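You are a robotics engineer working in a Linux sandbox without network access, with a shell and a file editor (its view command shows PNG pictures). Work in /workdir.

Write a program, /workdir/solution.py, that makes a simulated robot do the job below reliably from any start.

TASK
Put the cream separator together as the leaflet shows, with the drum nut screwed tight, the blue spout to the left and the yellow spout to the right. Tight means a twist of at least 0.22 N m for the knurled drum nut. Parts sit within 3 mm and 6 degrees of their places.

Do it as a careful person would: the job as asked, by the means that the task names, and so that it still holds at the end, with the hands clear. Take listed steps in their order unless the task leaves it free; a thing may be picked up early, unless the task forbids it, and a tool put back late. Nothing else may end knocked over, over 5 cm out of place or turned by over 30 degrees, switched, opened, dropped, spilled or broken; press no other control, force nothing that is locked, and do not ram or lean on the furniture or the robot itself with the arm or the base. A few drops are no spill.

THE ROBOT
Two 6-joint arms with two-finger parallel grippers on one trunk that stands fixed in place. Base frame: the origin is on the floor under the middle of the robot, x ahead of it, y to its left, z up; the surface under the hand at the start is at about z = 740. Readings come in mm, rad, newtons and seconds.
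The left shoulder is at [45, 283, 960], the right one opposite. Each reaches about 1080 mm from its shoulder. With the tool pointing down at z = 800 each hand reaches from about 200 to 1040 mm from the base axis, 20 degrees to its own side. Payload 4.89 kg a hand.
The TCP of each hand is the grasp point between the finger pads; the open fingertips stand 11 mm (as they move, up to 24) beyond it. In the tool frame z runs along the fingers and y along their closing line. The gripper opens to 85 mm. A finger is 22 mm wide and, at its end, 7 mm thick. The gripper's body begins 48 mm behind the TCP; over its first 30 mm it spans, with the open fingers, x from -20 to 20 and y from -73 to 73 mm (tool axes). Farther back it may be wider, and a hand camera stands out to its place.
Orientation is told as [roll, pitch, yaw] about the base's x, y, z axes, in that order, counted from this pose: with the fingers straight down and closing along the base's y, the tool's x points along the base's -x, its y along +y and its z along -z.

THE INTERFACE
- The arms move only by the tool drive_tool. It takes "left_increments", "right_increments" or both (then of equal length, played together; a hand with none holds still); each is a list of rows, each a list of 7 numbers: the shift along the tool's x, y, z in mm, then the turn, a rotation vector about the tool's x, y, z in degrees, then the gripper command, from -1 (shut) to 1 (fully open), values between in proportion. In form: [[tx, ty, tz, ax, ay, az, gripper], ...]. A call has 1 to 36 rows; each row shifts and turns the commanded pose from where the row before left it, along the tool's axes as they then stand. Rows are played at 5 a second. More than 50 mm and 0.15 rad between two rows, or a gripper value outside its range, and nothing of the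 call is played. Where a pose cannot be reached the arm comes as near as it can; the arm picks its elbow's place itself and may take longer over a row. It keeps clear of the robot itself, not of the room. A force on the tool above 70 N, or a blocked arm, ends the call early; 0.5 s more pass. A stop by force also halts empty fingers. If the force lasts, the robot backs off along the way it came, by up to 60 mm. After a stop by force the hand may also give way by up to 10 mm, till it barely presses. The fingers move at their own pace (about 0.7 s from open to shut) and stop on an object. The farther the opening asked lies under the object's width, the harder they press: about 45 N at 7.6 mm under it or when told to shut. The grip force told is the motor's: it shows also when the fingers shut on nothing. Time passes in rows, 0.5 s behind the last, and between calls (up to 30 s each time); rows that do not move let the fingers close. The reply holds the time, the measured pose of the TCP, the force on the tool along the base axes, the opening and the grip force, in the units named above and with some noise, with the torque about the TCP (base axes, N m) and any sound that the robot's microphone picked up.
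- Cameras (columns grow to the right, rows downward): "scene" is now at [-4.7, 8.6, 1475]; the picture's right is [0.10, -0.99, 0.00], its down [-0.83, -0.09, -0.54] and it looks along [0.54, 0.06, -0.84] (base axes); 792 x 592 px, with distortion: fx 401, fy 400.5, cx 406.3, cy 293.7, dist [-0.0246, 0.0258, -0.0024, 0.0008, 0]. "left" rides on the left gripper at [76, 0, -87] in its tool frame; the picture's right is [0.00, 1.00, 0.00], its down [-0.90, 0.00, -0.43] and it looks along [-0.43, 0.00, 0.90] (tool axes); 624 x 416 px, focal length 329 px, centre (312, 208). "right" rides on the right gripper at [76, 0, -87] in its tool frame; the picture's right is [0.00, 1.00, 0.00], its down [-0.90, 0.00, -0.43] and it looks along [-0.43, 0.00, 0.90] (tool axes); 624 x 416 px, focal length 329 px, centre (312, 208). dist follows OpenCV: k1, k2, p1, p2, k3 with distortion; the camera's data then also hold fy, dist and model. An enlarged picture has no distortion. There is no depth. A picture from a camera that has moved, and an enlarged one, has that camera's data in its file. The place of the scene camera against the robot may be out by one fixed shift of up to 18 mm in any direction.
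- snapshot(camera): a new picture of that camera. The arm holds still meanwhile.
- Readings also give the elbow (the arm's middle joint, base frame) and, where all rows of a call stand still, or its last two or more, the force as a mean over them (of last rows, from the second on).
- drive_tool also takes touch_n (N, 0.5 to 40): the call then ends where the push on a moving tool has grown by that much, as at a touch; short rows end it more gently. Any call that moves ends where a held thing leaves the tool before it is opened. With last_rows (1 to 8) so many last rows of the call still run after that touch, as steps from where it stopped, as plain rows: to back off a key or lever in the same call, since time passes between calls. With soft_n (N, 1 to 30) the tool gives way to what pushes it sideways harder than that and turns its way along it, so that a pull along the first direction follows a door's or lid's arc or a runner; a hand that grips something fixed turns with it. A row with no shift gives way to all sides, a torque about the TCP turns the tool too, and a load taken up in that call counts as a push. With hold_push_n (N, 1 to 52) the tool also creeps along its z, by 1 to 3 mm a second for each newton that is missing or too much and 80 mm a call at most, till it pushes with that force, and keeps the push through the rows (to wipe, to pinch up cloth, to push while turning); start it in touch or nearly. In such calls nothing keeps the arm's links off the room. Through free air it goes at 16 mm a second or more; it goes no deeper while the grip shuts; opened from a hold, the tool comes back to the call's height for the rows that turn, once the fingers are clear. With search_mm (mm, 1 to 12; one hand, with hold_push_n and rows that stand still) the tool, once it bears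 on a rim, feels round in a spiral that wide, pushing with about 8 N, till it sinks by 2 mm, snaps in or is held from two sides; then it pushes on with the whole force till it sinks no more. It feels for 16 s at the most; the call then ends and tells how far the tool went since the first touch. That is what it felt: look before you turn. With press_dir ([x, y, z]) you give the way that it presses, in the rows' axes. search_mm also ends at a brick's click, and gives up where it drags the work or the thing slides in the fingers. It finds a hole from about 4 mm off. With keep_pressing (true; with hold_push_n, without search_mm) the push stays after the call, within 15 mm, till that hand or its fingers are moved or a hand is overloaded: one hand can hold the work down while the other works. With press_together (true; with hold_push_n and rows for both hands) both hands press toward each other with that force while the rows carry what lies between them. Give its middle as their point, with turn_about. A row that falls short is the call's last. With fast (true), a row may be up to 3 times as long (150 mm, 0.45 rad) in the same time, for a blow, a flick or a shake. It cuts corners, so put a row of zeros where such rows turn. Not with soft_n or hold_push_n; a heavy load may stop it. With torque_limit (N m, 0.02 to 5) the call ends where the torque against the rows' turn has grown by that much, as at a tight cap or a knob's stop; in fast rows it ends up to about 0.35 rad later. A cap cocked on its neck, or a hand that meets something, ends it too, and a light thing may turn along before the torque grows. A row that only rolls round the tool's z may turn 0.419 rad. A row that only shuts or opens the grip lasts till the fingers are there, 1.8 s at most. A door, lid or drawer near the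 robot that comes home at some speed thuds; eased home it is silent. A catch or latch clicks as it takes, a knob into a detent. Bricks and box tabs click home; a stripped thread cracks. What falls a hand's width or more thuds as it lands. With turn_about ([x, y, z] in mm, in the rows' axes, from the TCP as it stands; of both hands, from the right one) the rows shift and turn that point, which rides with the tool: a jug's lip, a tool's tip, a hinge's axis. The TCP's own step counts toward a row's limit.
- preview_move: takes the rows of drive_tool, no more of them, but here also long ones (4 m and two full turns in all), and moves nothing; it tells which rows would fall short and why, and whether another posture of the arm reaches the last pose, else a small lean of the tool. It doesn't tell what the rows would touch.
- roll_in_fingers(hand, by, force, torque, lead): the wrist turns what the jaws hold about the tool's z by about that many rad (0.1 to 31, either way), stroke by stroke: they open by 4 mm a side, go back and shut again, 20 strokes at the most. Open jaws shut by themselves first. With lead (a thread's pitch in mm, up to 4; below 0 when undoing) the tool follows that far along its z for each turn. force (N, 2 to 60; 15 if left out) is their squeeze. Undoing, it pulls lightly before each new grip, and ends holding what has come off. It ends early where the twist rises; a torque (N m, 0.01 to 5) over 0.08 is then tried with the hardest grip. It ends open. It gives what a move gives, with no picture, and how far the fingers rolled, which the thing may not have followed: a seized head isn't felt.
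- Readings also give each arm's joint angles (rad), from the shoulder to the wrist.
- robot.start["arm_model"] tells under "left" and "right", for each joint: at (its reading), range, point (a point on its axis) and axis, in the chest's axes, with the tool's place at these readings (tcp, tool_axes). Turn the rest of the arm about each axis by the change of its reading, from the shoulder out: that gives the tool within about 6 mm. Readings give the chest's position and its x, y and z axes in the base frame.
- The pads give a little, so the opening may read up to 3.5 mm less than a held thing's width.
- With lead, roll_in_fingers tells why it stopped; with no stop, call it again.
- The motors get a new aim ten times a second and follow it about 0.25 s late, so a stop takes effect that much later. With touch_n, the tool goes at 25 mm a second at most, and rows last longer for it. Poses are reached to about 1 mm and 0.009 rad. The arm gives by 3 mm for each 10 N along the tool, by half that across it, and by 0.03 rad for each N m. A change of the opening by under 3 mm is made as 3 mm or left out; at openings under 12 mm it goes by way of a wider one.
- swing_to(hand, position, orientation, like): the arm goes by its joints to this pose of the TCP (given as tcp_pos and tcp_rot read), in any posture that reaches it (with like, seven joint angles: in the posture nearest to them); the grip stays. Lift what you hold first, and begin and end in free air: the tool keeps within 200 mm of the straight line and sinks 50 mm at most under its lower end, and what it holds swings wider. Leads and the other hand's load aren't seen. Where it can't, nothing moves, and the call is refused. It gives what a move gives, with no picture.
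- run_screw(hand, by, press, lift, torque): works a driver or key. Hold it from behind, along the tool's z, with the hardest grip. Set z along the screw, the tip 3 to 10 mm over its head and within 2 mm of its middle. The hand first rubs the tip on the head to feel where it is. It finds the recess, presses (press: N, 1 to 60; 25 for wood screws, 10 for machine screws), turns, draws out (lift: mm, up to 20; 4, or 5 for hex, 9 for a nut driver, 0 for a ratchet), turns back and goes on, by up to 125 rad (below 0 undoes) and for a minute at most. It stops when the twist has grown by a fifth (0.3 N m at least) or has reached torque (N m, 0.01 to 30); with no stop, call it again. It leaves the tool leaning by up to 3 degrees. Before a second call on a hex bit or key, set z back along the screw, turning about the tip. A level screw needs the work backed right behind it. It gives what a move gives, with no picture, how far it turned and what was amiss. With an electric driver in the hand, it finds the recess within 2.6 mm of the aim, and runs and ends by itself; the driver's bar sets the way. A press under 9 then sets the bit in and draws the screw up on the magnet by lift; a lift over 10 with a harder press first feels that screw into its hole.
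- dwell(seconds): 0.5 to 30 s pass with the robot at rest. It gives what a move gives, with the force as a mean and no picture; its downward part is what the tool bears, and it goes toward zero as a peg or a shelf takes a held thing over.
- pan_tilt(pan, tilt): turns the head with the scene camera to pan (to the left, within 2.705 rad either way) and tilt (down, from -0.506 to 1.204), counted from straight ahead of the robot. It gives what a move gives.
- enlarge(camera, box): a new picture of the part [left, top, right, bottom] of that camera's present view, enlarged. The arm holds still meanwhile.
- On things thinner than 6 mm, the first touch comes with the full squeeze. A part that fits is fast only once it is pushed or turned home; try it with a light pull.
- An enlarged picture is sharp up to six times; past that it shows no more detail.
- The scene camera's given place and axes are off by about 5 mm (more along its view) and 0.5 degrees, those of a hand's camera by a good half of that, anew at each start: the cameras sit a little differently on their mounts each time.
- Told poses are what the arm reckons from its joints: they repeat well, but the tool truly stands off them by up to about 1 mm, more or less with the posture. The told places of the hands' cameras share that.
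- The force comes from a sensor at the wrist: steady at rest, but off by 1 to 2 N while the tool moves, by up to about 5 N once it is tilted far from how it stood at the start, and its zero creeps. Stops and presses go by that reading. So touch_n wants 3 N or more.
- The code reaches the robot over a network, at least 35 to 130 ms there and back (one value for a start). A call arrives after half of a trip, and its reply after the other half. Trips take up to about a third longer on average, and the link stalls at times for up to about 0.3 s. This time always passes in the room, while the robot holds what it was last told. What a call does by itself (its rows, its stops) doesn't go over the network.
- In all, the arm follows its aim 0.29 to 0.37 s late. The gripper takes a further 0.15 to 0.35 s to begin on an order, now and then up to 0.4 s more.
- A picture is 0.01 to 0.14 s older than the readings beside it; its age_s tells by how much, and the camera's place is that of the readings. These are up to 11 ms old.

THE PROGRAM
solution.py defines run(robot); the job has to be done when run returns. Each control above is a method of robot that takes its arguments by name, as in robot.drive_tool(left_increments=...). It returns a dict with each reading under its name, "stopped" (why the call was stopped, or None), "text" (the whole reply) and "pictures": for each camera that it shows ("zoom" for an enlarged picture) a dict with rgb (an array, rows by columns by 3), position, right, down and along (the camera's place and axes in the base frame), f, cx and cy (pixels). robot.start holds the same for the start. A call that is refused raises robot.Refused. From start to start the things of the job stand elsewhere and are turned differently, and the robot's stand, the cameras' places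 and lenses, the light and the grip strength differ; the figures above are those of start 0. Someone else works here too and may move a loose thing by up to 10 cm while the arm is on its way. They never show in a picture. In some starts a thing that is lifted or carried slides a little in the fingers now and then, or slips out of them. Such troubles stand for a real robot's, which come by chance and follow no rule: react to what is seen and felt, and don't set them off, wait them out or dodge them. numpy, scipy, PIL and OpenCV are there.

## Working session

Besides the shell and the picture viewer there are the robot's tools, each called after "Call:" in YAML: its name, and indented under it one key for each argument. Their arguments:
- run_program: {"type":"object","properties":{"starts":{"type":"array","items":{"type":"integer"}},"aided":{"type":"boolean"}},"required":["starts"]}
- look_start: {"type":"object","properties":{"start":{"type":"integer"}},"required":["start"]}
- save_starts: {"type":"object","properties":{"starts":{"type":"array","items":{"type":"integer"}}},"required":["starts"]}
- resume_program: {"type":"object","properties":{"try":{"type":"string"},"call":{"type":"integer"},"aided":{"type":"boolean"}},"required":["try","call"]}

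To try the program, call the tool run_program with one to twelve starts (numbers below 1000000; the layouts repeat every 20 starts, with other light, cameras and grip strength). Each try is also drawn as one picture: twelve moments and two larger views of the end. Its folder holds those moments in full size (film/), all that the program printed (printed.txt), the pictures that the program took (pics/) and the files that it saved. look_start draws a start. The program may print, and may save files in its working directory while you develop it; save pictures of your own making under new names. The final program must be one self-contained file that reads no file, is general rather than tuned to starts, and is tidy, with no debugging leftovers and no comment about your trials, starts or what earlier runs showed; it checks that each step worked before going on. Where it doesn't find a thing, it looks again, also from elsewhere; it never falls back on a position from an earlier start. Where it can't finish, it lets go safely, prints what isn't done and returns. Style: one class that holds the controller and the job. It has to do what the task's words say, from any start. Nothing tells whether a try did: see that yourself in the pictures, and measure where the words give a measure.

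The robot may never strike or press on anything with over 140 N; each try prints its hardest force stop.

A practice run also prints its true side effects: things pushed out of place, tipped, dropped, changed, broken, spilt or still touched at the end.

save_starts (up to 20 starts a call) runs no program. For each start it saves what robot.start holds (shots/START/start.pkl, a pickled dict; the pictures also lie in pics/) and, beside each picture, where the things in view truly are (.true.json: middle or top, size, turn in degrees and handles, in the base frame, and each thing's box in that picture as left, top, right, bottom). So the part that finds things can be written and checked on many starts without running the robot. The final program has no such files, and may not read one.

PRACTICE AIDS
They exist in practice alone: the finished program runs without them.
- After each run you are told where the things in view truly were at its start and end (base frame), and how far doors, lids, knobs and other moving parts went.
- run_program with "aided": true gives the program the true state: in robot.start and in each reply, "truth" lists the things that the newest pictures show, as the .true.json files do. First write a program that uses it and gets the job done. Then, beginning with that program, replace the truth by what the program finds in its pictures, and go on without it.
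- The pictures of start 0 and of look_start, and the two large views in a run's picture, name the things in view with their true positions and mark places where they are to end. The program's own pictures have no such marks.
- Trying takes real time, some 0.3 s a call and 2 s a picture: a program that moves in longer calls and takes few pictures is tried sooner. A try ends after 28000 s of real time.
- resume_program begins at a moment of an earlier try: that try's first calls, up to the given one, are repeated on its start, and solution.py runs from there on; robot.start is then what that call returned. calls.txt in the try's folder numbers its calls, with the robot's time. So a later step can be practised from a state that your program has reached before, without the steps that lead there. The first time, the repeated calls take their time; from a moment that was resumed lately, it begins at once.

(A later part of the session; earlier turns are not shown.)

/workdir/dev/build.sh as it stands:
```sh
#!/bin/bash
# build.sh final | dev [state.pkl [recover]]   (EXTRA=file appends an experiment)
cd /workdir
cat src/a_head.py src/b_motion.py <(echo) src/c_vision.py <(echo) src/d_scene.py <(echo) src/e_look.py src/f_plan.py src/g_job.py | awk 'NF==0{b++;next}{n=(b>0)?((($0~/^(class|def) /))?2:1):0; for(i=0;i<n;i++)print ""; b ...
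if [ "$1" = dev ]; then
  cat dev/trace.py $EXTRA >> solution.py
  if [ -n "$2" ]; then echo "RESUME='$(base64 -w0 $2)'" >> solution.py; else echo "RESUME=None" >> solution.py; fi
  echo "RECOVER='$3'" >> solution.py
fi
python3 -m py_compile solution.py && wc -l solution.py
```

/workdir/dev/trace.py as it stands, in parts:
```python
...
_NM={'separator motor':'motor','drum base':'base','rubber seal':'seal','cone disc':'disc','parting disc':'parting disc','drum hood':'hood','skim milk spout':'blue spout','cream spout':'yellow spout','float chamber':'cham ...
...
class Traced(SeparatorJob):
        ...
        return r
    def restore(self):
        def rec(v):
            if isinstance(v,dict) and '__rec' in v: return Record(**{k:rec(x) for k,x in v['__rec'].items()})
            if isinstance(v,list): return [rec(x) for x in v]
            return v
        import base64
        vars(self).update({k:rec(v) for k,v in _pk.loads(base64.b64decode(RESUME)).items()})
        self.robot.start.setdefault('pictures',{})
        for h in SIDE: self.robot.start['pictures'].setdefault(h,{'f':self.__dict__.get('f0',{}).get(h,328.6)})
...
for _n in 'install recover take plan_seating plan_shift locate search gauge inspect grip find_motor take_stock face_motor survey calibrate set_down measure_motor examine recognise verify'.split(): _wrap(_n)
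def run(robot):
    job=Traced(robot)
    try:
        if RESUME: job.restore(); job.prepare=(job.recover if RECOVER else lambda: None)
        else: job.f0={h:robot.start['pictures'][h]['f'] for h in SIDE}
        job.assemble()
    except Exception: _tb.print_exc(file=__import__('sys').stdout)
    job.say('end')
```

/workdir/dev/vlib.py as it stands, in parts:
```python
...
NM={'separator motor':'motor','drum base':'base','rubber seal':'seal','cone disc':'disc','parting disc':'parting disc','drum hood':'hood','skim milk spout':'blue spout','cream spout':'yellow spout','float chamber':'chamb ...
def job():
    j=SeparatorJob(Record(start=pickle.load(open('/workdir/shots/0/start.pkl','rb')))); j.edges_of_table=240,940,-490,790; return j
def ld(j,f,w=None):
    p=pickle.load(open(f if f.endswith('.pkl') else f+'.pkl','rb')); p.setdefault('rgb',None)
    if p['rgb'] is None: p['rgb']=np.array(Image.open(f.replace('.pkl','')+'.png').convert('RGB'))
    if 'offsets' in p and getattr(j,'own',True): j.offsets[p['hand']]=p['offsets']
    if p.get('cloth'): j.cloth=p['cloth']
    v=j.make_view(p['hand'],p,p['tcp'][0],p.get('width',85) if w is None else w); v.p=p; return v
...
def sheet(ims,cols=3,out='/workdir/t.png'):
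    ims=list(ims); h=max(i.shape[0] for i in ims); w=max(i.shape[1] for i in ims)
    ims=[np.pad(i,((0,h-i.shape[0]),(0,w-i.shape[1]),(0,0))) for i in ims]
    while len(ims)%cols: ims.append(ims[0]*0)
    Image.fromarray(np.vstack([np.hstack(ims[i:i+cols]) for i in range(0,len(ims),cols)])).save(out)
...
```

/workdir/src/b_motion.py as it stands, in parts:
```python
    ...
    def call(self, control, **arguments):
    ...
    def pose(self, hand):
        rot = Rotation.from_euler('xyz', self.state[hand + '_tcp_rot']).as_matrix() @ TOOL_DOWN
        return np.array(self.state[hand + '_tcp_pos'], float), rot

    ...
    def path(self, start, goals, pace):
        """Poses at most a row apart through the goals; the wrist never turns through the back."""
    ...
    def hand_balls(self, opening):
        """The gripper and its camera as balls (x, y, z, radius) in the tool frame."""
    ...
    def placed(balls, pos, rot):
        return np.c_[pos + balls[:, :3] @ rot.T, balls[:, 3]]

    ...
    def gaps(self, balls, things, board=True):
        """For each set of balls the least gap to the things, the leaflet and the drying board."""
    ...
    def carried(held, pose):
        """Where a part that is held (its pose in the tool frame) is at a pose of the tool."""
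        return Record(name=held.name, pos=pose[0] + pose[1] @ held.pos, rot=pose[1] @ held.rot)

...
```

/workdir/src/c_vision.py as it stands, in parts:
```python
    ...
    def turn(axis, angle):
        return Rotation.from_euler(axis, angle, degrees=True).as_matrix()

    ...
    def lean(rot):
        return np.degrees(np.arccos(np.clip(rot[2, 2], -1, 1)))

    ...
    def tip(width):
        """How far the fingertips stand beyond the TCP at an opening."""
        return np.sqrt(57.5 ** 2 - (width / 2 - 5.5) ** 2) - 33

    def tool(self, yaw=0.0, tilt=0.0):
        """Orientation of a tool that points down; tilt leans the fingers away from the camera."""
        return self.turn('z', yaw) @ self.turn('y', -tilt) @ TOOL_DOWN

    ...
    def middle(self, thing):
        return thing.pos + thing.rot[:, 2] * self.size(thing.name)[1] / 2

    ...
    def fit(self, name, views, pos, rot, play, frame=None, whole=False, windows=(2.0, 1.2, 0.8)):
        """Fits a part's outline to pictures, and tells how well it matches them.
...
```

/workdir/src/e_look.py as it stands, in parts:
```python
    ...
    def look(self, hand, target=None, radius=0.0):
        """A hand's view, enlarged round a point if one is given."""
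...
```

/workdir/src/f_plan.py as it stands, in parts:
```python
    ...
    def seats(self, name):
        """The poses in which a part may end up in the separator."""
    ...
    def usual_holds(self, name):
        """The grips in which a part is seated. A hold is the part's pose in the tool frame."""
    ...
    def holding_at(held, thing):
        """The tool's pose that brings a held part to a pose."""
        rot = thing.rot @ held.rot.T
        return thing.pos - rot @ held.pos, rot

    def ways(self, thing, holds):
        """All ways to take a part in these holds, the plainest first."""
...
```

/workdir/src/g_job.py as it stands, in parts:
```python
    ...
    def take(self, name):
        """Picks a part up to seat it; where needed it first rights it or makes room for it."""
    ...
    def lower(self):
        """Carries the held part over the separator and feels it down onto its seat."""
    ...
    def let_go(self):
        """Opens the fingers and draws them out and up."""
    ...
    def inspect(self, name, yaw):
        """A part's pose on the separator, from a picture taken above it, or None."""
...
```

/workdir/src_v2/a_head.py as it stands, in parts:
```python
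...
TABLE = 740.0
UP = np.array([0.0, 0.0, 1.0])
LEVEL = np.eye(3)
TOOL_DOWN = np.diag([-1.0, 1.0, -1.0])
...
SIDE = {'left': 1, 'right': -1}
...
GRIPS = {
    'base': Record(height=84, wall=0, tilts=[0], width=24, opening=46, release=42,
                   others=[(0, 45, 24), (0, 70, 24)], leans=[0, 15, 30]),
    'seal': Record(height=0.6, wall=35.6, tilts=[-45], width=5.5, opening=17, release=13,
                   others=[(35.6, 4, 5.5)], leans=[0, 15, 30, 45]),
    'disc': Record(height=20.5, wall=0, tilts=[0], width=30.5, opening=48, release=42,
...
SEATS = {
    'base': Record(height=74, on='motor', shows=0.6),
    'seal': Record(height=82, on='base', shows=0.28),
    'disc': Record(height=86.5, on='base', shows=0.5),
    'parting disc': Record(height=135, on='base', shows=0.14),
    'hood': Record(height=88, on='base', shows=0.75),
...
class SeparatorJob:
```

```bash
cd /workdir; cat > dev/t39.py <<'E'
exec(open('/workdir/dev/vlib.py').read())
j=job(); j.hand='left'; j.axis={'left':np.array([470.,100])}
motor=Record(name='motor',pos=np.array([470.,100,740]),rot=j.turn('z',-90),off=np.zeros(2)); base=Record(name='base',pos=np.array([470.,100,814]),rot=j.turn('z',-90),off=np.zeros(2))
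j.stack=[motor,base]
for tilt in(-40,-45,-48,-51,-54,-57):
    GRIPS['seal'].tilts=[tilt]
    hold=j.usual_holds('seal')[0]; seat=j.seats('seal')[0]
    pos,rot=j.holding_at(hold,seat)
    for w in(5.5,13):
        own=j.hand_balls(round(w))
        gb=min(j.gaps(j.placed(own[own[:,2]<j.tip(w)-14],pos+dz*UP,rot)[None],[base]).min() for dz in np.arange(3,120,3.))
        gm=j.gaps(j.placed(own,pos+3*UP,rot)[None],[motor]).min()
        print(tilt,w,'tcp',pos-motor.pos*[1,1,0],f'to base {gb:.1f} to motor {gm:.1f}')
out={}
for f in sorted(glob.glob('/workdir/runs/02[4789]_*/v*_gauge_seal.pkl')):
    j=job(); v=ld(j,f); p=v.p
    if not p['load']: continue
    held=Record(**p['load']); t=[t for t in p['truth'] if t['name']=='rubber seal']
    part=j.carried(held,v.tool); tips=v.tool[0]+j.tip(5.5)*v.tool[1][:,2],v.tool[1]
    for k,play in dict(now=(1.5,1,1.5,2.5,2.5,2),shift=(1.5,1,1.5,0,0,0),pitch=(1.5,.6,1.5,0,2.5,0),pz=(1.5,.6,1.5,0,2.5,2),little=(1,.6,1,.5,1.5,.5)).items():
        s=j.fit('seal',[v],part.pos,part.rot,play,tips)
        e=(np.array(t[0]['centre'])-j.middle(s)); u=v.tool[1][:,1]; e=np.array([e@np.cross(u,UP),e@u*np.sign(held.pos[1]),e[2]])
        out.setdefault(k,[]).append([s.match,*e,j.lean(s.rot)-t[0]['tilt']])
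for k,o in out.items(): o=np.array(o); print(k,'mean',o.mean(0),'sd',o.std(0),'min match',np.sort(o[:,0])[:5],'max',abs(o[:,1:]).max(0))
E
python3 dev/t39.py
```

```text
-40 5.5 tcp [  7.28  35.6  848.39] to base -6.8 to motor 8.2
-40 13 tcp [  7.28  35.6  848.39] to base -6.2 to motor 4.8
-45 5.5 tcp [  9.5   35.6  847.66] to base -3.0 to motor 7.6
-45 13 tcp [  9.5   35.6  847.66] to base -2.5 to motor 4.5
-48 5.5 tcp [ 10.8   35.6  847.12] to base -0.5 to motor 7.2
-48 13 tcp [ 10.8   35.6  847.12] to base -0.2 to motor 3.8
-51 5.5 tcp [ 12.07  35.6  846.53] to base 2.0 to motor 5.6
-51 13 tcp [ 12.07  35.6  846.53] to base 2.2 to motor 3.3
-54 5.5 tcp [ 13.3   35.6  845.86] to base 4.2 to motor 3.8
-54 13 tcp [ 13.3   35.6  845.86] to base 2.6 to motor 2.6
-57 5.5 tcp [ 14.5   35.6  845.13] to base 5.5 to motor 2.2
-57 13 tcp [ 14.5   35.6  845.13] to base 2.5 to motor 1.6
now mean [ 0.92 -0.31  0.78 -0.59  0.99] sd [0.11 0.61 0.4  0.79 1.26] min match [0.34 0.88 0.9  0.9  0.9 ] max [1.54 1.44 4.47 3.  ]
shift mean [ 0.89  0.1   0.36 -0.29 -0.93] sd [0.14 0.67 0.36 1.17 1.1 ] min match [0.3  0.41 0.86 0.87 0.88] max [1.53 1.11 4.88 4.  ]
pitch mean [ 0.89 -0.22  0.57 -0.65  0.39] sd [0.14 0.63 0.34 1.14 1.3 ] min match [0.34 0.42 0.88 0.88 0.89] max [1.45 1.24 4.84 3.  ]
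pz mean [ 0.91 -0.21  0.59 -0.52  0.51] sd [0.1  0.59 0.36 0.89 1.22] min match [0.36 0.89 0.89 0.89 0.9 ] max [1.25 1.29 5.03 3.  ]
little mean [ 0.86  0.04  0.45 -0.46 -0.07] sd [0.17 0.81 0.35 1.23 1.26] min match [0.28 0.36 0.38 0.86 0.86] max [3.18 1.16 5.02 3.57]
```

```bash
cd /workdir; cat > dev/x_blue.py <<'E'
def _peek(self,tag,name='skim milk spout'):
    self.ctx.append(tag); self.look(self.hand); self.ctx.pop()
    t=[t for t in self.truth if t['name']==name]
    pos,rot=self.pose(self.hand)
    print(tag,pos,np.round(np.degrees(Rotation.from_matrix(rot@TOOL_DOWN).as_rotvec()),1),self.state[self.hand+'_wrist_force'],self.state[self.hand+'_moment'],[(x['centre'],x['yaw'],x['tilt']) for x in t])
_feel=Traced.feel
def feel(self,hand,pos,rot,*a,**k):
    if self.load and 'soft_n' in k: _peek(self,'before'); print('goal',pos,np.round(np.degrees(Rotation.from_matrix(rot@TOOL_DOWN).as_rotvec()),1))
    r=_feel(self,hand,pos,rot,*a,**k)
    if self.load and 'soft_n' in k: _peek(self,'touch'); print(self.state['text'][:400])
    return r
Traced.feel=feel
_grip=Traced.grip
def grip(self,hand,opening):
    r=_grip(self,hand,opening)
    if opening==14: _peek(self,'opened')
    return r
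Traced.grip=grip
def confirm(self,name):
    _peek(self,'left'); raise SystemExit
Traced.confirm=confirm
E
EXTRA=dev/x_blue.py dev/build.sh dev runs/029_start31/state_c0252.pkl
```

```text
1814 solution.py
```

Call:
resume_program:
  try: "029_start31"
  call: 252
  aided: true

```text
start 31: the program ran to its end; ended at 599 s after 19 calls; force stops 0; side effects: none; picture: runs/030_start31/film.png
truly, at the start (base frame, mm): separator motor middle [452.0, 115.0, 792.0], turned 175.0 degrees; drum base middle [336.0, -54.0, 799.0], turned -93.0 degrees; rubber seal middle [293.0, 132.0, 759.0], turned -88.0 degrees; cone disc middle [486.0, -23.0, 753.0], turned -82.0 degrees; cone disc middle [458.0, -102.0, 753.0], turned 96.0 degrees; cone disc middle [455.0, -180.0, 753.0], turned -90.0 degrees; cone disc middle [608.0, 79.0, 753.0], turned -141.0 degrees; cone disc middle [588.0, -54.0, 753.0], turned -153.0 degrees; cone disc middle [624.0, -166.0, 753.0], turned -85.0 degrees; parting disc middle [548.0, -308.0, 755.0], turned 36.0 degrees; drum hood middle [445.0, -267.0, 786.0], turned -86.0 degrees; skim milk spout middle [409.0, 531.0, 777.0], turned 105.0 degrees; cream spout middle [306.0, -220.0, 763.0], turned -96.0 degrees; float chamber middle [489.0, 291.0, 771.0], turned -92.0 degrees; float middle [366.0, 315.0, 752.0], turned -91.0 degrees; milk bowl middle [630.0, 526.0, 781.0], turned -160.0 degrees
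truly, at the end (base frame, mm): separator motor middle [451.0, 113.0, 792.0], turned -91.0 degrees; drum base middle [451.0, 113.0, 873.0], turned -90.0 degrees; rubber seal middle [451.0, 112.0, 825.0], turned -73.0 degrees; drum hood middle [451.0, 113.0, 874.0], turned -86.0 degrees; skim milk spout middle [450.0, 144.0, 881.0], turned 92.0 degrees; cream spout middle [306.0, -220.0, 763.0], turned -96.0 degrees; float chamber middle [489.0, 291.0, 771.0], turned -92.0 degrees; float middle [366.0, 315.0, 752.0], turned -91.0 degrees; milk bowl middle [630.0, 526.0, 781.0], turned -160.0 degrees; milk stopper middle [290.0, 219.0, 796.0], turned -88.0 degrees; knurled drum nut middle [451.0, 113.0, 927.0], turned 122.0 degrees; drying board middle [292.0, 164.0, 751.0], turned -88.0 degrees; leaflet middle [793.0, -156.0, 873.0], turned -96.0 degrees
before [ 435.7   51.9 1006.5] [  1.9  -0.4 -14.7] [-0.1, 0.3, -0.7] [-0.09, -0.01, 0.03] [([451.0, 141.0, 979.0], 90.0, 0)]
goal [435.1  52.3 895.9] [  1.8  -0.6 -14.8]
touch [436.   51.3 901.5] [  2.   -0.4 -14.7] [-0.3, 0.7, 2.2] [0.02, 0.05, 0.02] [([452.0, 141.0, 875.0], 90.0, 0)]
clock: 594.0
left_tcp_pos: [436.0, 51.3, 901.5]
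left_tcp_rot: [0.035, -0.003, -0.257]
left_wrist_force: [-0.3, 0.7, 2.2]
left_moment: [0.02, 0.05, 0.02]
left_width: 4.3
left_finger_force: 38.5
left_joint angles: [0.534, 0.227, 0.0, 1.97, 2.19, 1.606, 0.279]
left_elbow: [139.1, 364.9, 1373.7]
right_tcp_pos: [429.2, -369.7, 1099.8]
right_tcp_rot: [0.002, -0.005, -0.003]
right_wrist_force: [-0.9, 0.7
opened [436.   51.3 901.5] [  2.   -0.4 -14.7] [-0.2, 0.0, -0.1] [0.0, -0.06, -0.01] [([450.0, 144.0, 881.0], 92.0, 8)]
left [435.5  50.3 974.2] [  2.   -0.4 -14.7] [-0.1, 0.1, -0.3] [-0.04, -0.03, -0.02] [([450.0, 144.0, 881.0], 92.0, 8)]
```

```bash
cd /workdir; tail -22 runs/030_start31/calls.txt | cut -c1-200; ls runs/030_start31; python3 - <<'E'
import sys; sys.path.insert(0,'dev')
from vlib import *
ims=[np.array(Image.open(glob.glob(f'runs/030_start31/v*_{t}.png')[0])) for t in('before','touch','opened','left')]
sheet(ims,2)
E
```

```text
250 561.6 s drive_tool
251 563.2 s drive_tool
252 563.3 s enlarge
253 567.9 s drive_tool
254 568.1 s preview_move
255 571.5 s drive_tool
256 571.6 s enlarge
257 573.8 s drive_tool
258 577.0 s drive_tool
259 577.2 s enlarge
260 579.0 s drive_tool
261 580.8 s drive_tool
262 586.1 s drive_tool
263 586.2 s enlarge
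264 587.8 s drive_tool
265 587.9 s snapshot
266 594.0 s drive_tool
267 594.1 s snapshot
268 596.2 s drive_tool
269 596.3 s snapshot
270 598.7 s drive_tool
271 598.9 s snapshot
calls.txt
film
film.png
log.txt
pics
printed.txt
solution.py
state_c0252.pkl
v070_locate_blue-spout.pkl
v070_locate_blue-spout.png
v071_gauge_blue-spout.pkl
v071_gauge_blue-spout.png
v072_gauge_blue-spout.pkl
v072_gauge_blue-spout.png
v073_before.pkl
v073_before.png
v074_touch.pkl
v074_touch.png
v075_opened.pkl
v075_opened.png
v076_left.pkl
v076_left.png
```

View /workdir/t.png

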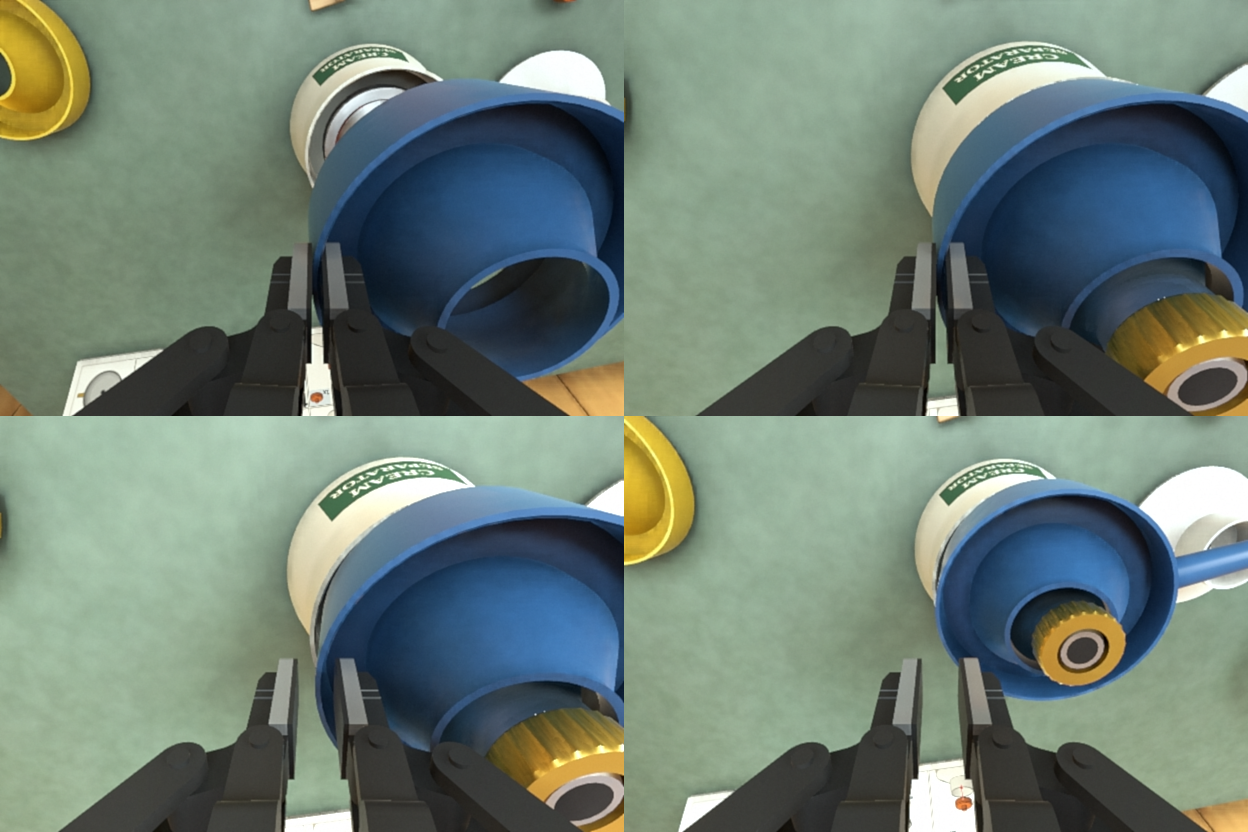

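```bash
cd /workdir; cat > dev/x_blue2.py <<'E'
def _peek(self,tag,name='skim milk spout'):
    self.ctx.append(tag); self.look(self.hand); self.ctx.pop()
    t=[t for t in self.truth if t['name']==name]
    pos,rot=self.pose(self.hand)
    print(tag,pos,self.state[self.hand+'_width'],self.state[self.hand+'_wrist_force'],self.state[self.hand+'_moment'],[(x['centre'],x['yaw'],x['tilt']) for x in t])
def assemble(self):
    self.state=self.call('dwell',seconds=0.5); self.hand='left'; self.aim={h:self.pose(h) for h in SIDE}
    _peek(self,'start')
    for w in(12,15,18,21,24,27,30):
        SeparatorJob.grip(self,'left',w); _peek(self,f'w{w}')
Traced.assemble=assemble
E
EXTRA=dev/x_blue2.py dev/build.sh dev runs/029_start31/state_c0252.pkl; python3 - <<'E'
import sys; sys.path.insert(0,'dev'); from ed import *
sub(T,"    def restore(self):","    def restore(self):\n        if 'left_tcp_pos' not in self.state: self.call('dwell',seconds=0.5)")
sub(T,"def run(robot):\n    job=Traced(robot)","def run(robot):\n    if 'left_tcp_pos' not in robot.start: robot.start.update(robot.dwell(seconds=0.5))\n    job=Traced(robot)")
sub(T,"\n        if 'left_tcp_pos' not in self.state: self.call('dwell',seconds=0.5)","")
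E
EXTRA=dev/x_blue2.py dev/build.sh dev runs/029_start31/state_c0252.pkl
```

```text
1804 solution.py
1805 solution.py
```

Call:
resume_program:
  try: "030_start31"
  call: 267
  aided: true

```text
start 31: the program ran to its end; ended at 610 s after 16 calls; force stops 0; side effects: sep nut is still touched; sep milk spout is still touched; picture: runs/031_start31/film.png
truly, at the start (base frame, mm): separator motor middle [452.0, 115.0, 792.0], turned 175.0 degrees; drum base middle [336.0, -54.0, 799.0], turned -93.0 degrees; rubber seal middle [293.0, 132.0, 759.0], turned -88.0 degrees; cone disc middle [486.0, -23.0, 753.0], turned -82.0 degrees; cone disc middle [458.0, -102.0, 753.0], turned 96.0 degrees; cone disc middle [455.0, -180.0, 753.0], turned -90.0 degrees; cone disc middle [608.0, 79.0, 753.0], turned -141.0 degrees; cone disc middle [588.0, -54.0, 753.0], turned -153.0 degrees; cone disc middle [624.0, -166.0, 753.0], turned -85.0 degrees; parting disc middle [548.0, -308.0, 755.0], turned 36.0 degrees; drum hood middle [445.0, -267.0, 786.0], turned -86.0 degrees; skim milk spout middle [409.0, 531.0, 777.0], turned 105.0 degrees; cream spout middle [306.0, -220.0, 763.0], turned -96.0 degrees; float chamber middle [489.0, 291.0, 771.0], turned -92.0 degrees; float middle [366.0, 315.0, 752.0], turned -91.0 degrees; milk bowl middle [630.0, 526.0, 781.0], turned -160.0 degrees
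truly, at the end (base frame, mm): separator motor middle [451.0, 113.0, 792.0], turned -91.0 degrees; drum base middle [451.0, 113.0, 873.0], turned -90.0 degrees; drum hood middle [451.0, 114.0, 874.0], turned -86.0 degrees; skim milk spout middle [455.0, 143.0, 880.0], turned 85.0 degrees; cream spout middle [306.0, -220.0, 763.0], turned -96.0 degrees; float chamber middle [489.0, 291.0, 771.0], turned -92.0 degrees; float middle [366.0, 315.0, 752.0], turned -91.0 degrees; milk bowl middle [630.0, 526.0, 781.0], turned -160.0 degrees; milk stopper middle [290.0, 219.0, 796.0], turned -88.0 degrees; knurled drum nut middle [451.0, 113.0, 927.0], turned 122.0 degrees; drying board middle [292.0, 164.0, 751.0], turned -88.0 degrees; leaflet middle [793.0, -156.0, 873.0], turned -96.0 degrees
start [435.8  51.5 901.6] 4.3 [-0.1, -0.1, 0.1] [-0.01, -0.05, 0.0] [([452.0, 141.0, 875.0], 90.0, 0)]
w12 [435.9  51.4 901.6] 12.1 [-0.4, -0.2, 0.3] [0.01, -0.05, -0.01] [([455.0, 143.0, 880.0], 85.0, 6)]
w15 [435.9  51.4 901.6] 14.8 [0.0, -0.4, 0.4] [0.03, 0.0, -0.01] [([455.0, 143.0, 880.0], 85.0, 6)]
w18 [435.9  51.4 901.6] 18.0 [-0.6, 0.1, 0.3] [-0.03, -0.09, -0.01] [([455.0, 143.0, 880.0], 85.0, 6)]
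w21 [435.9  51.4 901.6] 20.9 [-0.3, -0.3, -0.1] [0.03, -0.04, -0.01] [([455.0, 143.0, 880.0], 85.0, 6)]
w24 [435.9  51.4 901.6] 23.9 [-0.3, -0.1, 0.2] [-0.01, -0.04, -0.01] [([455.0, 143.0, 880.0], 85.0, 6)]
w27 [435.9  51.  901.8] 26.8 [-0.3, -1.9, 0.6] [-0.07, -0.05, -0.04] [([455.0, 143.0, 880.0], 85.0, 5)]
w30 [435.8  50.4 902. ] 29.5 [-0.1, -2.5, 0.6] [-0.03, -0.06, -0.03] [([455.0, 143.0, 880.0], 85.0, 5)]
[610s c268] end
```

```bash
cd /workdir; python3 - <<'E'
s=open('dev/x_blue2.py').read()
s=s.replace("for w in(12,15,18,21,24,27,30):","for w in(3.2,6.4,9.6,14):").replace("_peek(self,f'w{w}')","_peek(self,f'w{w}'); print('   grip force',self.state['left_finger_force'],self.state['clock'])")
open('dev/x_blue2.py','w').write(s)
E
EXTRA=dev/x_blue2.py dev/build.sh dev runs/029_start31/state_c0252.pkl
```

```text
1805 solution.py
```

Call:
resume_program:
  try: "030_start31"
  call: 267
  aided: true

```text
start 31: the program ran to its end; ended at 603 s after 10 calls; force stops 0; side effects: none; picture: runs/032_start31/film.png
truly, at the start (base frame, mm): separator motor middle [452.0, 115.0, 792.0], turned 175.0 degrees; drum base middle [336.0, -54.0, 799.0], turned -93.0 degrees; rubber seal middle [293.0, 132.0, 759.0], turned -88.0 degrees; cone disc middle [486.0, -23.0, 753.0], turned -82.0 degrees; cone disc middle [458.0, -102.0, 753.0], turned 96.0 degrees; cone disc middle [455.0, -180.0, 753.0], turned -90.0 degrees; cone disc middle [608.0, 79.0, 753.0], turned -141.0 degrees; cone disc middle [588.0, -54.0, 753.0], turned -153.0 degrees; cone disc middle [624.0, -166.0, 753.0], turned -85.0 degrees; parting disc middle [548.0, -308.0, 755.0], turned 36.0 degrees; drum hood middle [445.0, -267.0, 786.0], turned -86.0 degrees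; skim milk spout middle [409.0, 531.0, 777.0], turned 105.0 degrees; cream spout middle [306.0, -220.0, 763.0], turned -96.0 degrees; float chamber middle [489.0, 291.0, 771.0], turned -92.0 degrees; float middle [366.0, 315.0, 752.0], turned -91.0 degrees; milk bowl middle [630.0, 526.0, 781.0], turned -160.0 degrees
truly, at the end (base frame, mm): separator motor middle [451.0, 113.0, 792.0], turned -91.0 degrees; drum base middle [451.0, 113.0, 873.0], turned -91.0 degrees; drum hood middle [451.0, 113.0, 874.0], turned -86.0 degrees; skim milk spout middle [450.0, 141.0, 875.0], turned 92.0 degrees; cream spout middle [306.0, -220.0, 763.0], turned -96.0 degrees; float chamber middle [489.0, 291.0, 771.0], turned -92.0 degrees; float middle [366.0, 315.0, 752.0], turned -91.0 degrees; milk bowl middle [630.0, 526.0, 781.0], turned -160.0 degrees; milk stopper middle [290.0, 219.0, 796.0], turned -88.0 degrees; knurled drum nut middle [451.0, 113.0, 927.0], turned 122.0 degrees; drying board middle [292.0, 164.0, 751.0], turned -88.0 degrees; leaflet middle [793.0, -156.0, 873.0], turned -96.0 degrees
start [435.9  51.4 901.7] 4.3 [-0.1, -0.1, 0.1] [-0.01, -0.05, 0.0] [([452.0, 141.0, 875.0], 90.0, 0)]
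w3.2 [436.   51.2 901.9] 4.9 [-0.3, -0.3, 0.4] [-0.07, -0.13, -0.03] [([451.0, 141.0, 878.0], 92.0, 2)]
   grip force 18.2 597.3
w6.4 [435.9  51.3 901.8] 5.6 [-0.3, 0.2, 0.0] [-0.04, -0.03, 0.0] [([450.0, 141.0, 875.0], 92.0, 0)]
   grip force 0.1 599.3
w9.6 [435.9  51.3 901.8] 9.2 [-0.3, -0.1, 0.2] [-0.01, -0.04, 0.0] [([450.0, 141.0, 875.0], 92.0, 0)]
   grip force 0.1 601.3
w14 [435.9  51.3 901.8] 14.4 [-0.1, -0.1, -0.2] [0.0, -0.01, 0.0] [([450.0, 141.0, 875.0], 92.0, 0)]
   grip force 0.1 602.9
[603s c262] end
```

```bash
cd /workdir; cat > dev/x_blue3.py <<'E'
def _tr(self,name):
    self.look(self.hand)
    t=[t for t in self.truth if _NM.get(t['name'])==name][0]
    return np.array([*t['centre'],t['yaw'],t['tilt']])
def assemble(self):
    name='blue spout'; V={'direct':(),'3.2':(3.2,),'3.2-6.4':(3.2,6.4),'6':(6,)}
    rng=np.random.default_rng(1); ways=SeparatorJob.ways
    for k in range(32):
        key=list(V)[k%4]
        try:
            self.take(name); self.lower()
        except RuntimeError as e: print(k,e); break
        a=_tr(self,name)
        for w in V[key]: SeparatorJob.grip(self,self.hand,w)
        yaw=self.yaw(self.aim[self.hand][1]); self.let_go()
        b=_tr(self,name); print(key.ljust(8),round(yaw),(b-a).astype(int),'tilt',b[4])
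        seen=self.inspect(name,0)
        t=[t for t in self.truth if _NM.get(t['name'])==name][0]
        if not seen: break
        self.loose.append(seen)
        want=rng.choice([-30,-15,0,15,30])
        self.ways=lambda thing,holds: sorted(ways(self,thing,holds),key=lambda w:abs(self.yaw(w.rot)-want)+w.cost+np.linalg.norm(w.out))
Traced.assemble=assemble
E
EXTRA=dev/x_blue3.py dev/build.sh dev runs/029_start31/state_c0252.pkl
```

```text
1817 solution.py
```

Call:
resume_program:
  try: "029_start31"
  call: 252
  aided: true

```text
start 31: the program ran to its end; ended at 1571 s after 613 calls; force stops 0; side effects: none; picture: runs/033_start31/film.png
truly, at the start (base frame, mm): separator motor middle [452.0, 115.0, 792.0], turned 175.0 degrees; drum base middle [336.0, -54.0, 799.0], turned -93.0 degrees; rubber seal middle [293.0, 132.0, 759.0], turned -88.0 degrees; cone disc middle [486.0, -23.0, 753.0], turned -82.0 degrees; cone disc middle [458.0, -102.0, 753.0], turned 96.0 degrees; cone disc middle [455.0, -180.0, 753.0], turned -90.0 degrees; cone disc middle [608.0, 79.0, 753.0], turned -141.0 degrees; cone disc middle [588.0, -54.0, 753.0], turned -153.0 degrees; cone disc middle [624.0, -166.0, 753.0], turned -85.0 degrees; parting disc middle [548.0, -308.0, 755.0], turned 36.0 degrees; drum hood middle [445.0, -267.0, 786.0], turned -86.0 degrees; skim milk spout middle [409.0, 531.0, 777.0], turned 105.0 degrees; cream spout middle [306.0, -220.0, 763.0], turned -96.0 degrees; float chamber middle [489.0, 291.0, 771.0], turned -92.0 degrees; float middle [366.0, 315.0, 752.0], turned -91.0 degrees; milk bowl middle [630.0, 526.0, 781.0], turned -160.0 degrees
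truly, at the end (base frame, mm): separator motor middle [449.0, 112.0, 792.0], turned -89.0 degrees; drum base middle [449.0, 111.0, 873.0], turned -89.0 degrees; drum hood middle [449.0, 112.0, 874.0], turned -85.0 degrees; skim milk spout middle [450.0, 141.0, 875.0], turned 89.0 degrees; cream spout middle [306.0, -220.0, 763.0], turned -96.0 degrees; float chamber middle [489.0, 291.0, 771.0], turned -92.0 degrees; float middle [366.0, 315.0, 752.0], turned -91.0 degrees; milk bowl middle [630.0, 526.0, 781.0], turned -160.0 degrees; milk stopper middle [290.0, 219.0, 796.0], turned -88.0 degrees; knurled drum nut middle [449.0, 111.0, 927.0], turned 123.0 degrees; drying board middle [292.0, 164.0, 751.0], turned -88.0 degrees
direct   -15 [0 0 0 0 0] tilt 0.0
3.2      1 [ 2  0  0 -3  0] tilt 0.0
3.2-6.4  1 [0 0 0 0 0] tilt 0.0
6        20 [-1  0  0  0 -1] tilt 0.0
direct   26 [-1  0 -1  0 -1] tilt 0.0
3.2      -36 [-1  0  0 -1  0] tilt 0.0
3.2-6.4  -34 [0 0 0 0 0] tilt 0.0
6        32 [0 0 0 0 1] tilt 2.0
direct   27 [-1 -1 -1  1 -1] tilt 0.0
3.2      -14 [-2  0 -3  1  2] tilt 3.0
3.2-6.4  -10 [ 0 -1 -4 -1 -1] tilt 0.0
6        28 [-1  0 -4  0 -1] tilt 0.0
direct   3 [-1 -1 -1  1  1] tilt 2.0
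3.2      -22 [-2  0 -2  0  1] tilt 2.0
3.2-6.4  30 [ 0  0 -2  1  0] tilt 0.0
6        -19 [-1  0 -1  1  1] tilt 2.0
direct   -2 [-1 -1 -2  1  1] tilt 2.0
3.2      10 [-1  0 -1  1 -1] tilt 0.0
3.2-6.4  4 [0 0 0 0 0] tilt 0.0
6        -25 [0 0 0 0 0] tilt 2.0
direct   -32 [0 0 0 0 0] tilt 0.0
3.2      31 [-2  0 -3  0 -1] tilt 0.0
3.2-6.4  13 [ 1  0 -3 -1 -2] tilt 0.0
6        25 [0 0 0 0 0] tilt 0.0
direct   5 [-1  0 -2  0  0] tilt 1.0
3.2      29 [-2  0 -2  0  2] tilt 4.0
3.2-6.4  -11 [-1 -1 -1  0  0] tilt 4.0
6        4 [-1  0 -1  0 -1] tilt 0.0
direct   17 [-1 -1 -1  1  0] tilt 1.0
3.2      -23 [-1  0 -2  1  0] tilt 1.0
3.2-6.4  -11 [-2 -1 -3  0  0] tilt 1.0
6        -32 [ 0  0  0 -1  0] tilt 0.0
[1571s c865] end
```

```bash
cd /workdir; cat > dev/t40.py <<'E'
exec(open('/workdir/dev/vlib.py').read())
fs=sorted(glob.glob('/workdir/runs/029_start24/v*_inspect_*spout.pkl')+glob.glob('/workdir/runs/029_start31/v*_inspect_blue*.pkl')+glob.glob('/workdir/runs/033*/v*_inspect_*.pkl')[::2])
for f in fs:
    j=job(); v=ld(j,f); p=v.p; name=f.split('_')[-1][:-4].replace('-',' ')
    pos=np.r_[p['stack'][0]['pos'][:2],TABLE+SEATS[name].height]
    t=[t for t in p['truth'] if NM.get(t['name'])==name][0]
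    o=f"{f[14:30]} {name[:4]} true tilt {t['tilt']} z {t['centre'][2]:.0f}"
    for rise,play,w in((0,(1.5,1.5,1.5,1.5,1.5,0),(2,1.2,.8)),(4,(4,4,5,4,4,0),(2,1.2,.8)),(3,(4,4,5,4,4,0),(4,2.5,1.2,.8)),(3,(4,4,5,6,6,0),(6,4,2,1.2,.8))):
        t0=time.time(); s=j.fit(name,[v],pos+rise*UP,LEVEL,play,windows=w); o+=f' | m{s.match:.2f} l{j.lean(s.rot):.1f} {(s.pos-pos).round(0)} {time.time()-t0:.1f}s'
    print(o)
E
python3 dev/t40.py
```

```text
029_start24/v078 blue true tilt 7 z 881 | m0.51 l3.0 [-0.  2.  0.] 0.7s | m0.55 l0.6 [0. 1. 7.] 0.6s | m0.89 l7.1 [1. 7. 3.] 0.1s | m0.91 l7.1 [1. 7. 3.] 0.1s
029_start24/v079 blue true tilt 7 z 881 | m0.58 l1.6 [ 0. -0.  0.] 0.6s | m0.55 l2.1 [0. 3. 2.] 0.6s | m0.62 l5.9 [ 2.  6. -1.] 0.8s | m0.84 l7.3 [1. 7. 3.] 1.0s
029_start24/v080 blue true tilt 7 z 881 | m0.55 l2.7 [ 1.  0. -1.] 0.6s | m0.53 l3.3 [1. 3. 3.] 0.6s | m0.59 l4.0 [ 2.  1. -2.] 0.8s | m0.55 l5.1 [ 2.  2. -5.] 1.0s
029_start24/v084 yell true tilt 1 z 910 | m0.47 l1.2 [ 0. -1.  2.] 0.6s | m1.10 l1.2 [ 1. -2.  4.] 0.3s | m1.10 l1.2 [ 1. -2.  4.] 0.1s | m1.10 l1.2 [ 1. -2.  4.] 0.1s
029_start24/v098 yell true tilt 1 z 910 | m0.44 l1.1 [ 0. -1.  3.] 0.6s | m1.07 l1.1 [ 1. -2.  4.] 0.3s | m1.07 l1.1 [ 1. -2.  4.] 0.1s | m1.07 l1.1 [ 1. -2.  4.] 0.1s
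029_start24/v113 yell true tilt 5 z 906 | m0.90 l5.2 [-0.  2.  2.] 0.0s | m1.05 l5.3 [-0.  2.  2.] 0.1s | m1.05 l5.3 [-0.  2.  2.] 0.1s | m1.06 l5.3 [-0.  2.  2.] 0.1s
029_start24/v114 yell true tilt 5 z 906 | m0.80 l4.3 [0. 2. 2.] 0.7s | m1.06 l5.4 [0. 2. 2.] 0.0s | m1.07 l5.4 [0. 2. 2.] 0.1s | m1.07 l5.4 [0. 2. 2.] 0.1s
029_start24/v128 yell true tilt 5 z 906 | m0.91 l5.2 [-0.  2.  2.] 0.0s | m1.06 l5.2 [-0.  2.  2.] 0.0s | m1.06 l5.2 [-0.  2.  2.] 0.1s | m1.07 l5.2 [-0.  2.  2.] 0.1s
029_start24/v129 yell true tilt 5 z 906 | m0.90 l4.8 [-0.  2.  2.] 0.1s | m1.07 l5.5 [-0.  3.  2.] 0.0s | m1.07 l5.5 [-0.  3.  2.] 0.1s | m1.07 l5.5 [-0.  3.  2.] 0.1s
029_start24/v130 yell true tilt 5 z 906 | m0.92 l5.1 [-0.  2.  2.] 0.0s | m1.06 l5.2 [-0.  2.  2.] 0.0s | m1.06 l5.2 [-0.  2.  2.] 0.1s | m1.07 l5.2 [-0.  2.  2.] 0.1s
029_start24/v142 yell true tilt 0 z 907 | m1.08 l0.1 [ 0. -1.  0.] 0.0s | m1.07 l0.1 [ 0. -1.  0.] 0.0s | m1.08 l0.1 [ 0. -1.  0.] 0.1s | m1.08 l0.1 [ 0. -1.  0.] 0.0s
029_start31/v073 blue true tilt 4 z 879 | m0.59 l2.4 [2. 1. 0.] 0.5s | m0.85 l4.0 [3. 2. 3.] 0.5s | m0.85 l4.0 [3. 2. 3.] 0.7s | m0.85 l4.0 [3. 2. 3.] 0.1s
029_start31/v074 blue true tilt 4 z 879 | m0.59 l2.3 [2. 1. 1.] 0.5s | m0.87 l4.0 [3. 2. 3.] 0.0s | m0.87 l4.0 [3. 2. 3.] 0.1s | m0.87 l4.0 [3. 2. 3.] 0.1s
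029_start31/v075 blue true tilt 4 z 879 | m0.75 l4.0 [3. 2. 3.] 0.5s | m0.89 l4.1 [3. 2. 3.] 0.0s | m0.90 l4.0 [3. 2. 3.] 0.0s | m0.90 l4.1 [3. 2. 3.] 0.1s
029_start31/v088 blue true tilt 0 z 875 | m0.83 l0.0 [-0. -1.  0.] 0.4s | m0.83 l0.0 [-0. -1.  0.] 0.5s | m0.83 l0.1 [-0. -1.  0.] 0.7s | m0.83 l0.0 [-0. -1.  0.] 0.8s
033_start31/v075 blue true tilt 0 z 875 | m0.85 l0.0 [ 0. -0.  1.] 0.4s | m0.84 l0.0 [ 0. -1.  1.] 0.5s | m0.85 l0.0 [ 0. -1.  1.] 0.7s | m0.85 l0.0 [ 0. -0.  1.] 0.8s
033_start31/v087 blue true tilt 0 z 875 | m0.85 l0.1 [ 1. -1.  1.] 0.0s | m0.85 l0.1 [ 1. -1.  1.] 0.0s | m0.86 l0.1 [ 1. -1.  1.] 0.1s | m0.86 l0.0 [ 1. -1.  1.] 0.1s
033_start31/v099 blue true tilt 0 z 875 | m0.84 l0.1 [ 0. -1.  0.] 0.5s | m0.83 l0.1 [ 0. -1.  0.] 0.5s | m0.83 l0.1 [ 0. -1.  0.] 0.7s | m0.84 l0.1 [ 0. -1.  0.] 0.8s
033_start31/v118 blue true tilt 2 z 877 | m0.85 l1.5 [-1. -1.  2.] 0.1s | m0.88 l1.5 [-1. -1.  2.] 0.1s | m0.88 l1.5 [-1. -1.  2.] 0.2s | m0.88 l1.5 [-1. -1.  2.] 0.2s
033_start31/v124 blue true tilt 0 z 875 | m0.86 l0.0 [-1. -1.  0.] 0.0s | m0.87 l0.1 [-1. -1.  0.] 0.3s | m0.87 l0.1 [-1. -1.  0.] 0.1s | m0.87 l0.1 [-1. -1.  0.] 0.1s
033_start31/v148 blue true tilt 2 z 877 | m0.86 l1.5 [-1. -0.  2.] 0.1s | m0.88 l1.5 [-1. -0.  2.] 0.1s | m0.89 l1.5 [-1. -0.  2.] 0.2s | m0.88 l1.5 [-1. -0.  2.] 0.2s
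033_start31/v166 blue true tilt 2 z 877 | m0.85 l1.9 [-0. -0.  2.] 0.1s | m0.88 l1.9 [-0. -0.  2.] 0.1s | m0.88 l1.9 [-0. -0.  2.] 0.2s | m0.88 l1.9 [-0. -0.  2.] 0.2s
033_start31/v172 blue true tilt 2 z 877 | m0.85 l1.9 [-0. -1.  2.] 0.5s | m0.88 l1.9 [-0. -1.  2.] 0.1s | m0.88 l1.9 [-0. -1.  2.] 0.2s | m0.88 l1.9 [-0. -1.  2.] 0.2s
033_start31/v190 blue true tilt 2 z 877 | m0.83 l1.6 [-1. -0.  2.] 0.5s | m0.85 l1.6 [-1. -0.  2.] 0.1s | m0.85 l1.6 [-1. -0.  2.] 0.2s | m0.85 l1.6 [-1. -0.  2.] 0.2s
033_start31/v196 blue true tilt 0 z 875 | m0.87 l0.0 [-1. -1.  0.] 0.0s | m0.87 l0.0 [-1. -1.  0.] 0.3s | m0.87 l0.0 [-1. -1.  0.] 0.0s | m0.87 l0.0 [-1. -1.  0.] 0.1s
033_start31/v202 blue true tilt 0 z 875 | m0.82 l0.1 [-2. -1.  0.] 0.5s | m0.84 l0.1 [-2. -1.  1.] 0.5s | m0.84 l0.1 [-2. -1.  0.] 0.6s | m0.84 l0.1 [-2. -1.  1.] 0.8s
033_start31/v214 blue true tilt 0 z 875 | m0.85 l0.1 [-1. -2.  0.] 0.2s | m0.55 l2.9 [-0. -3. -2.] 0.6s | m0.87 l0.1 [-1. -2.  0.] 0.2s | m0.87 l0.1 [-1. -2.  0.] 0.1s
033_start31/v220 blue true tilt 1 z 877 | m0.84 l1.3 [-1. -1.  2.] 0.6s | m0.86 l1.3 [-1. -1.  2.] 0.2s | m0.86 l1.3 [-1. -1.  2.] 0.2s | m0.86 l1.3 [-1. -1.  2.] 0.3s
033_start31/v226 blue true tilt 4 z 878 | m0.49 l2.3 [ 1. -2.  1.] 0.6s | m0.87 l4.1 [ 2. -0.  2.] 0.6s | m0.87 l4.1 [ 2. -0.  2.] 0.2s | m0.88 l4.1 [ 2. -0.  2.] 0.3s
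033_start31/v250 blue true tilt 1 z 876 | m0.83 l1.3 [-1. -1.  2.] 0.6s | m0.86 l1.3 [-1. -1.  2.] 0.1s | m0.86 l1.3 [-1. -1.  2.] 0.2s | m0.86 l1.3 [-1. -1.  2.] 0.2s
033_start31/v256 blue true tilt 1 z 876 | m0.83 l1.3 [-1. -1.  1.] 0.6s | m0.85 l1.6 [-1. -2.  1.] 0.6s | m0.85 l1.3 [-1. -1.  1.] 0.7s | m0.85 l1.3 [-1. -1.  1.] 1.0s
```

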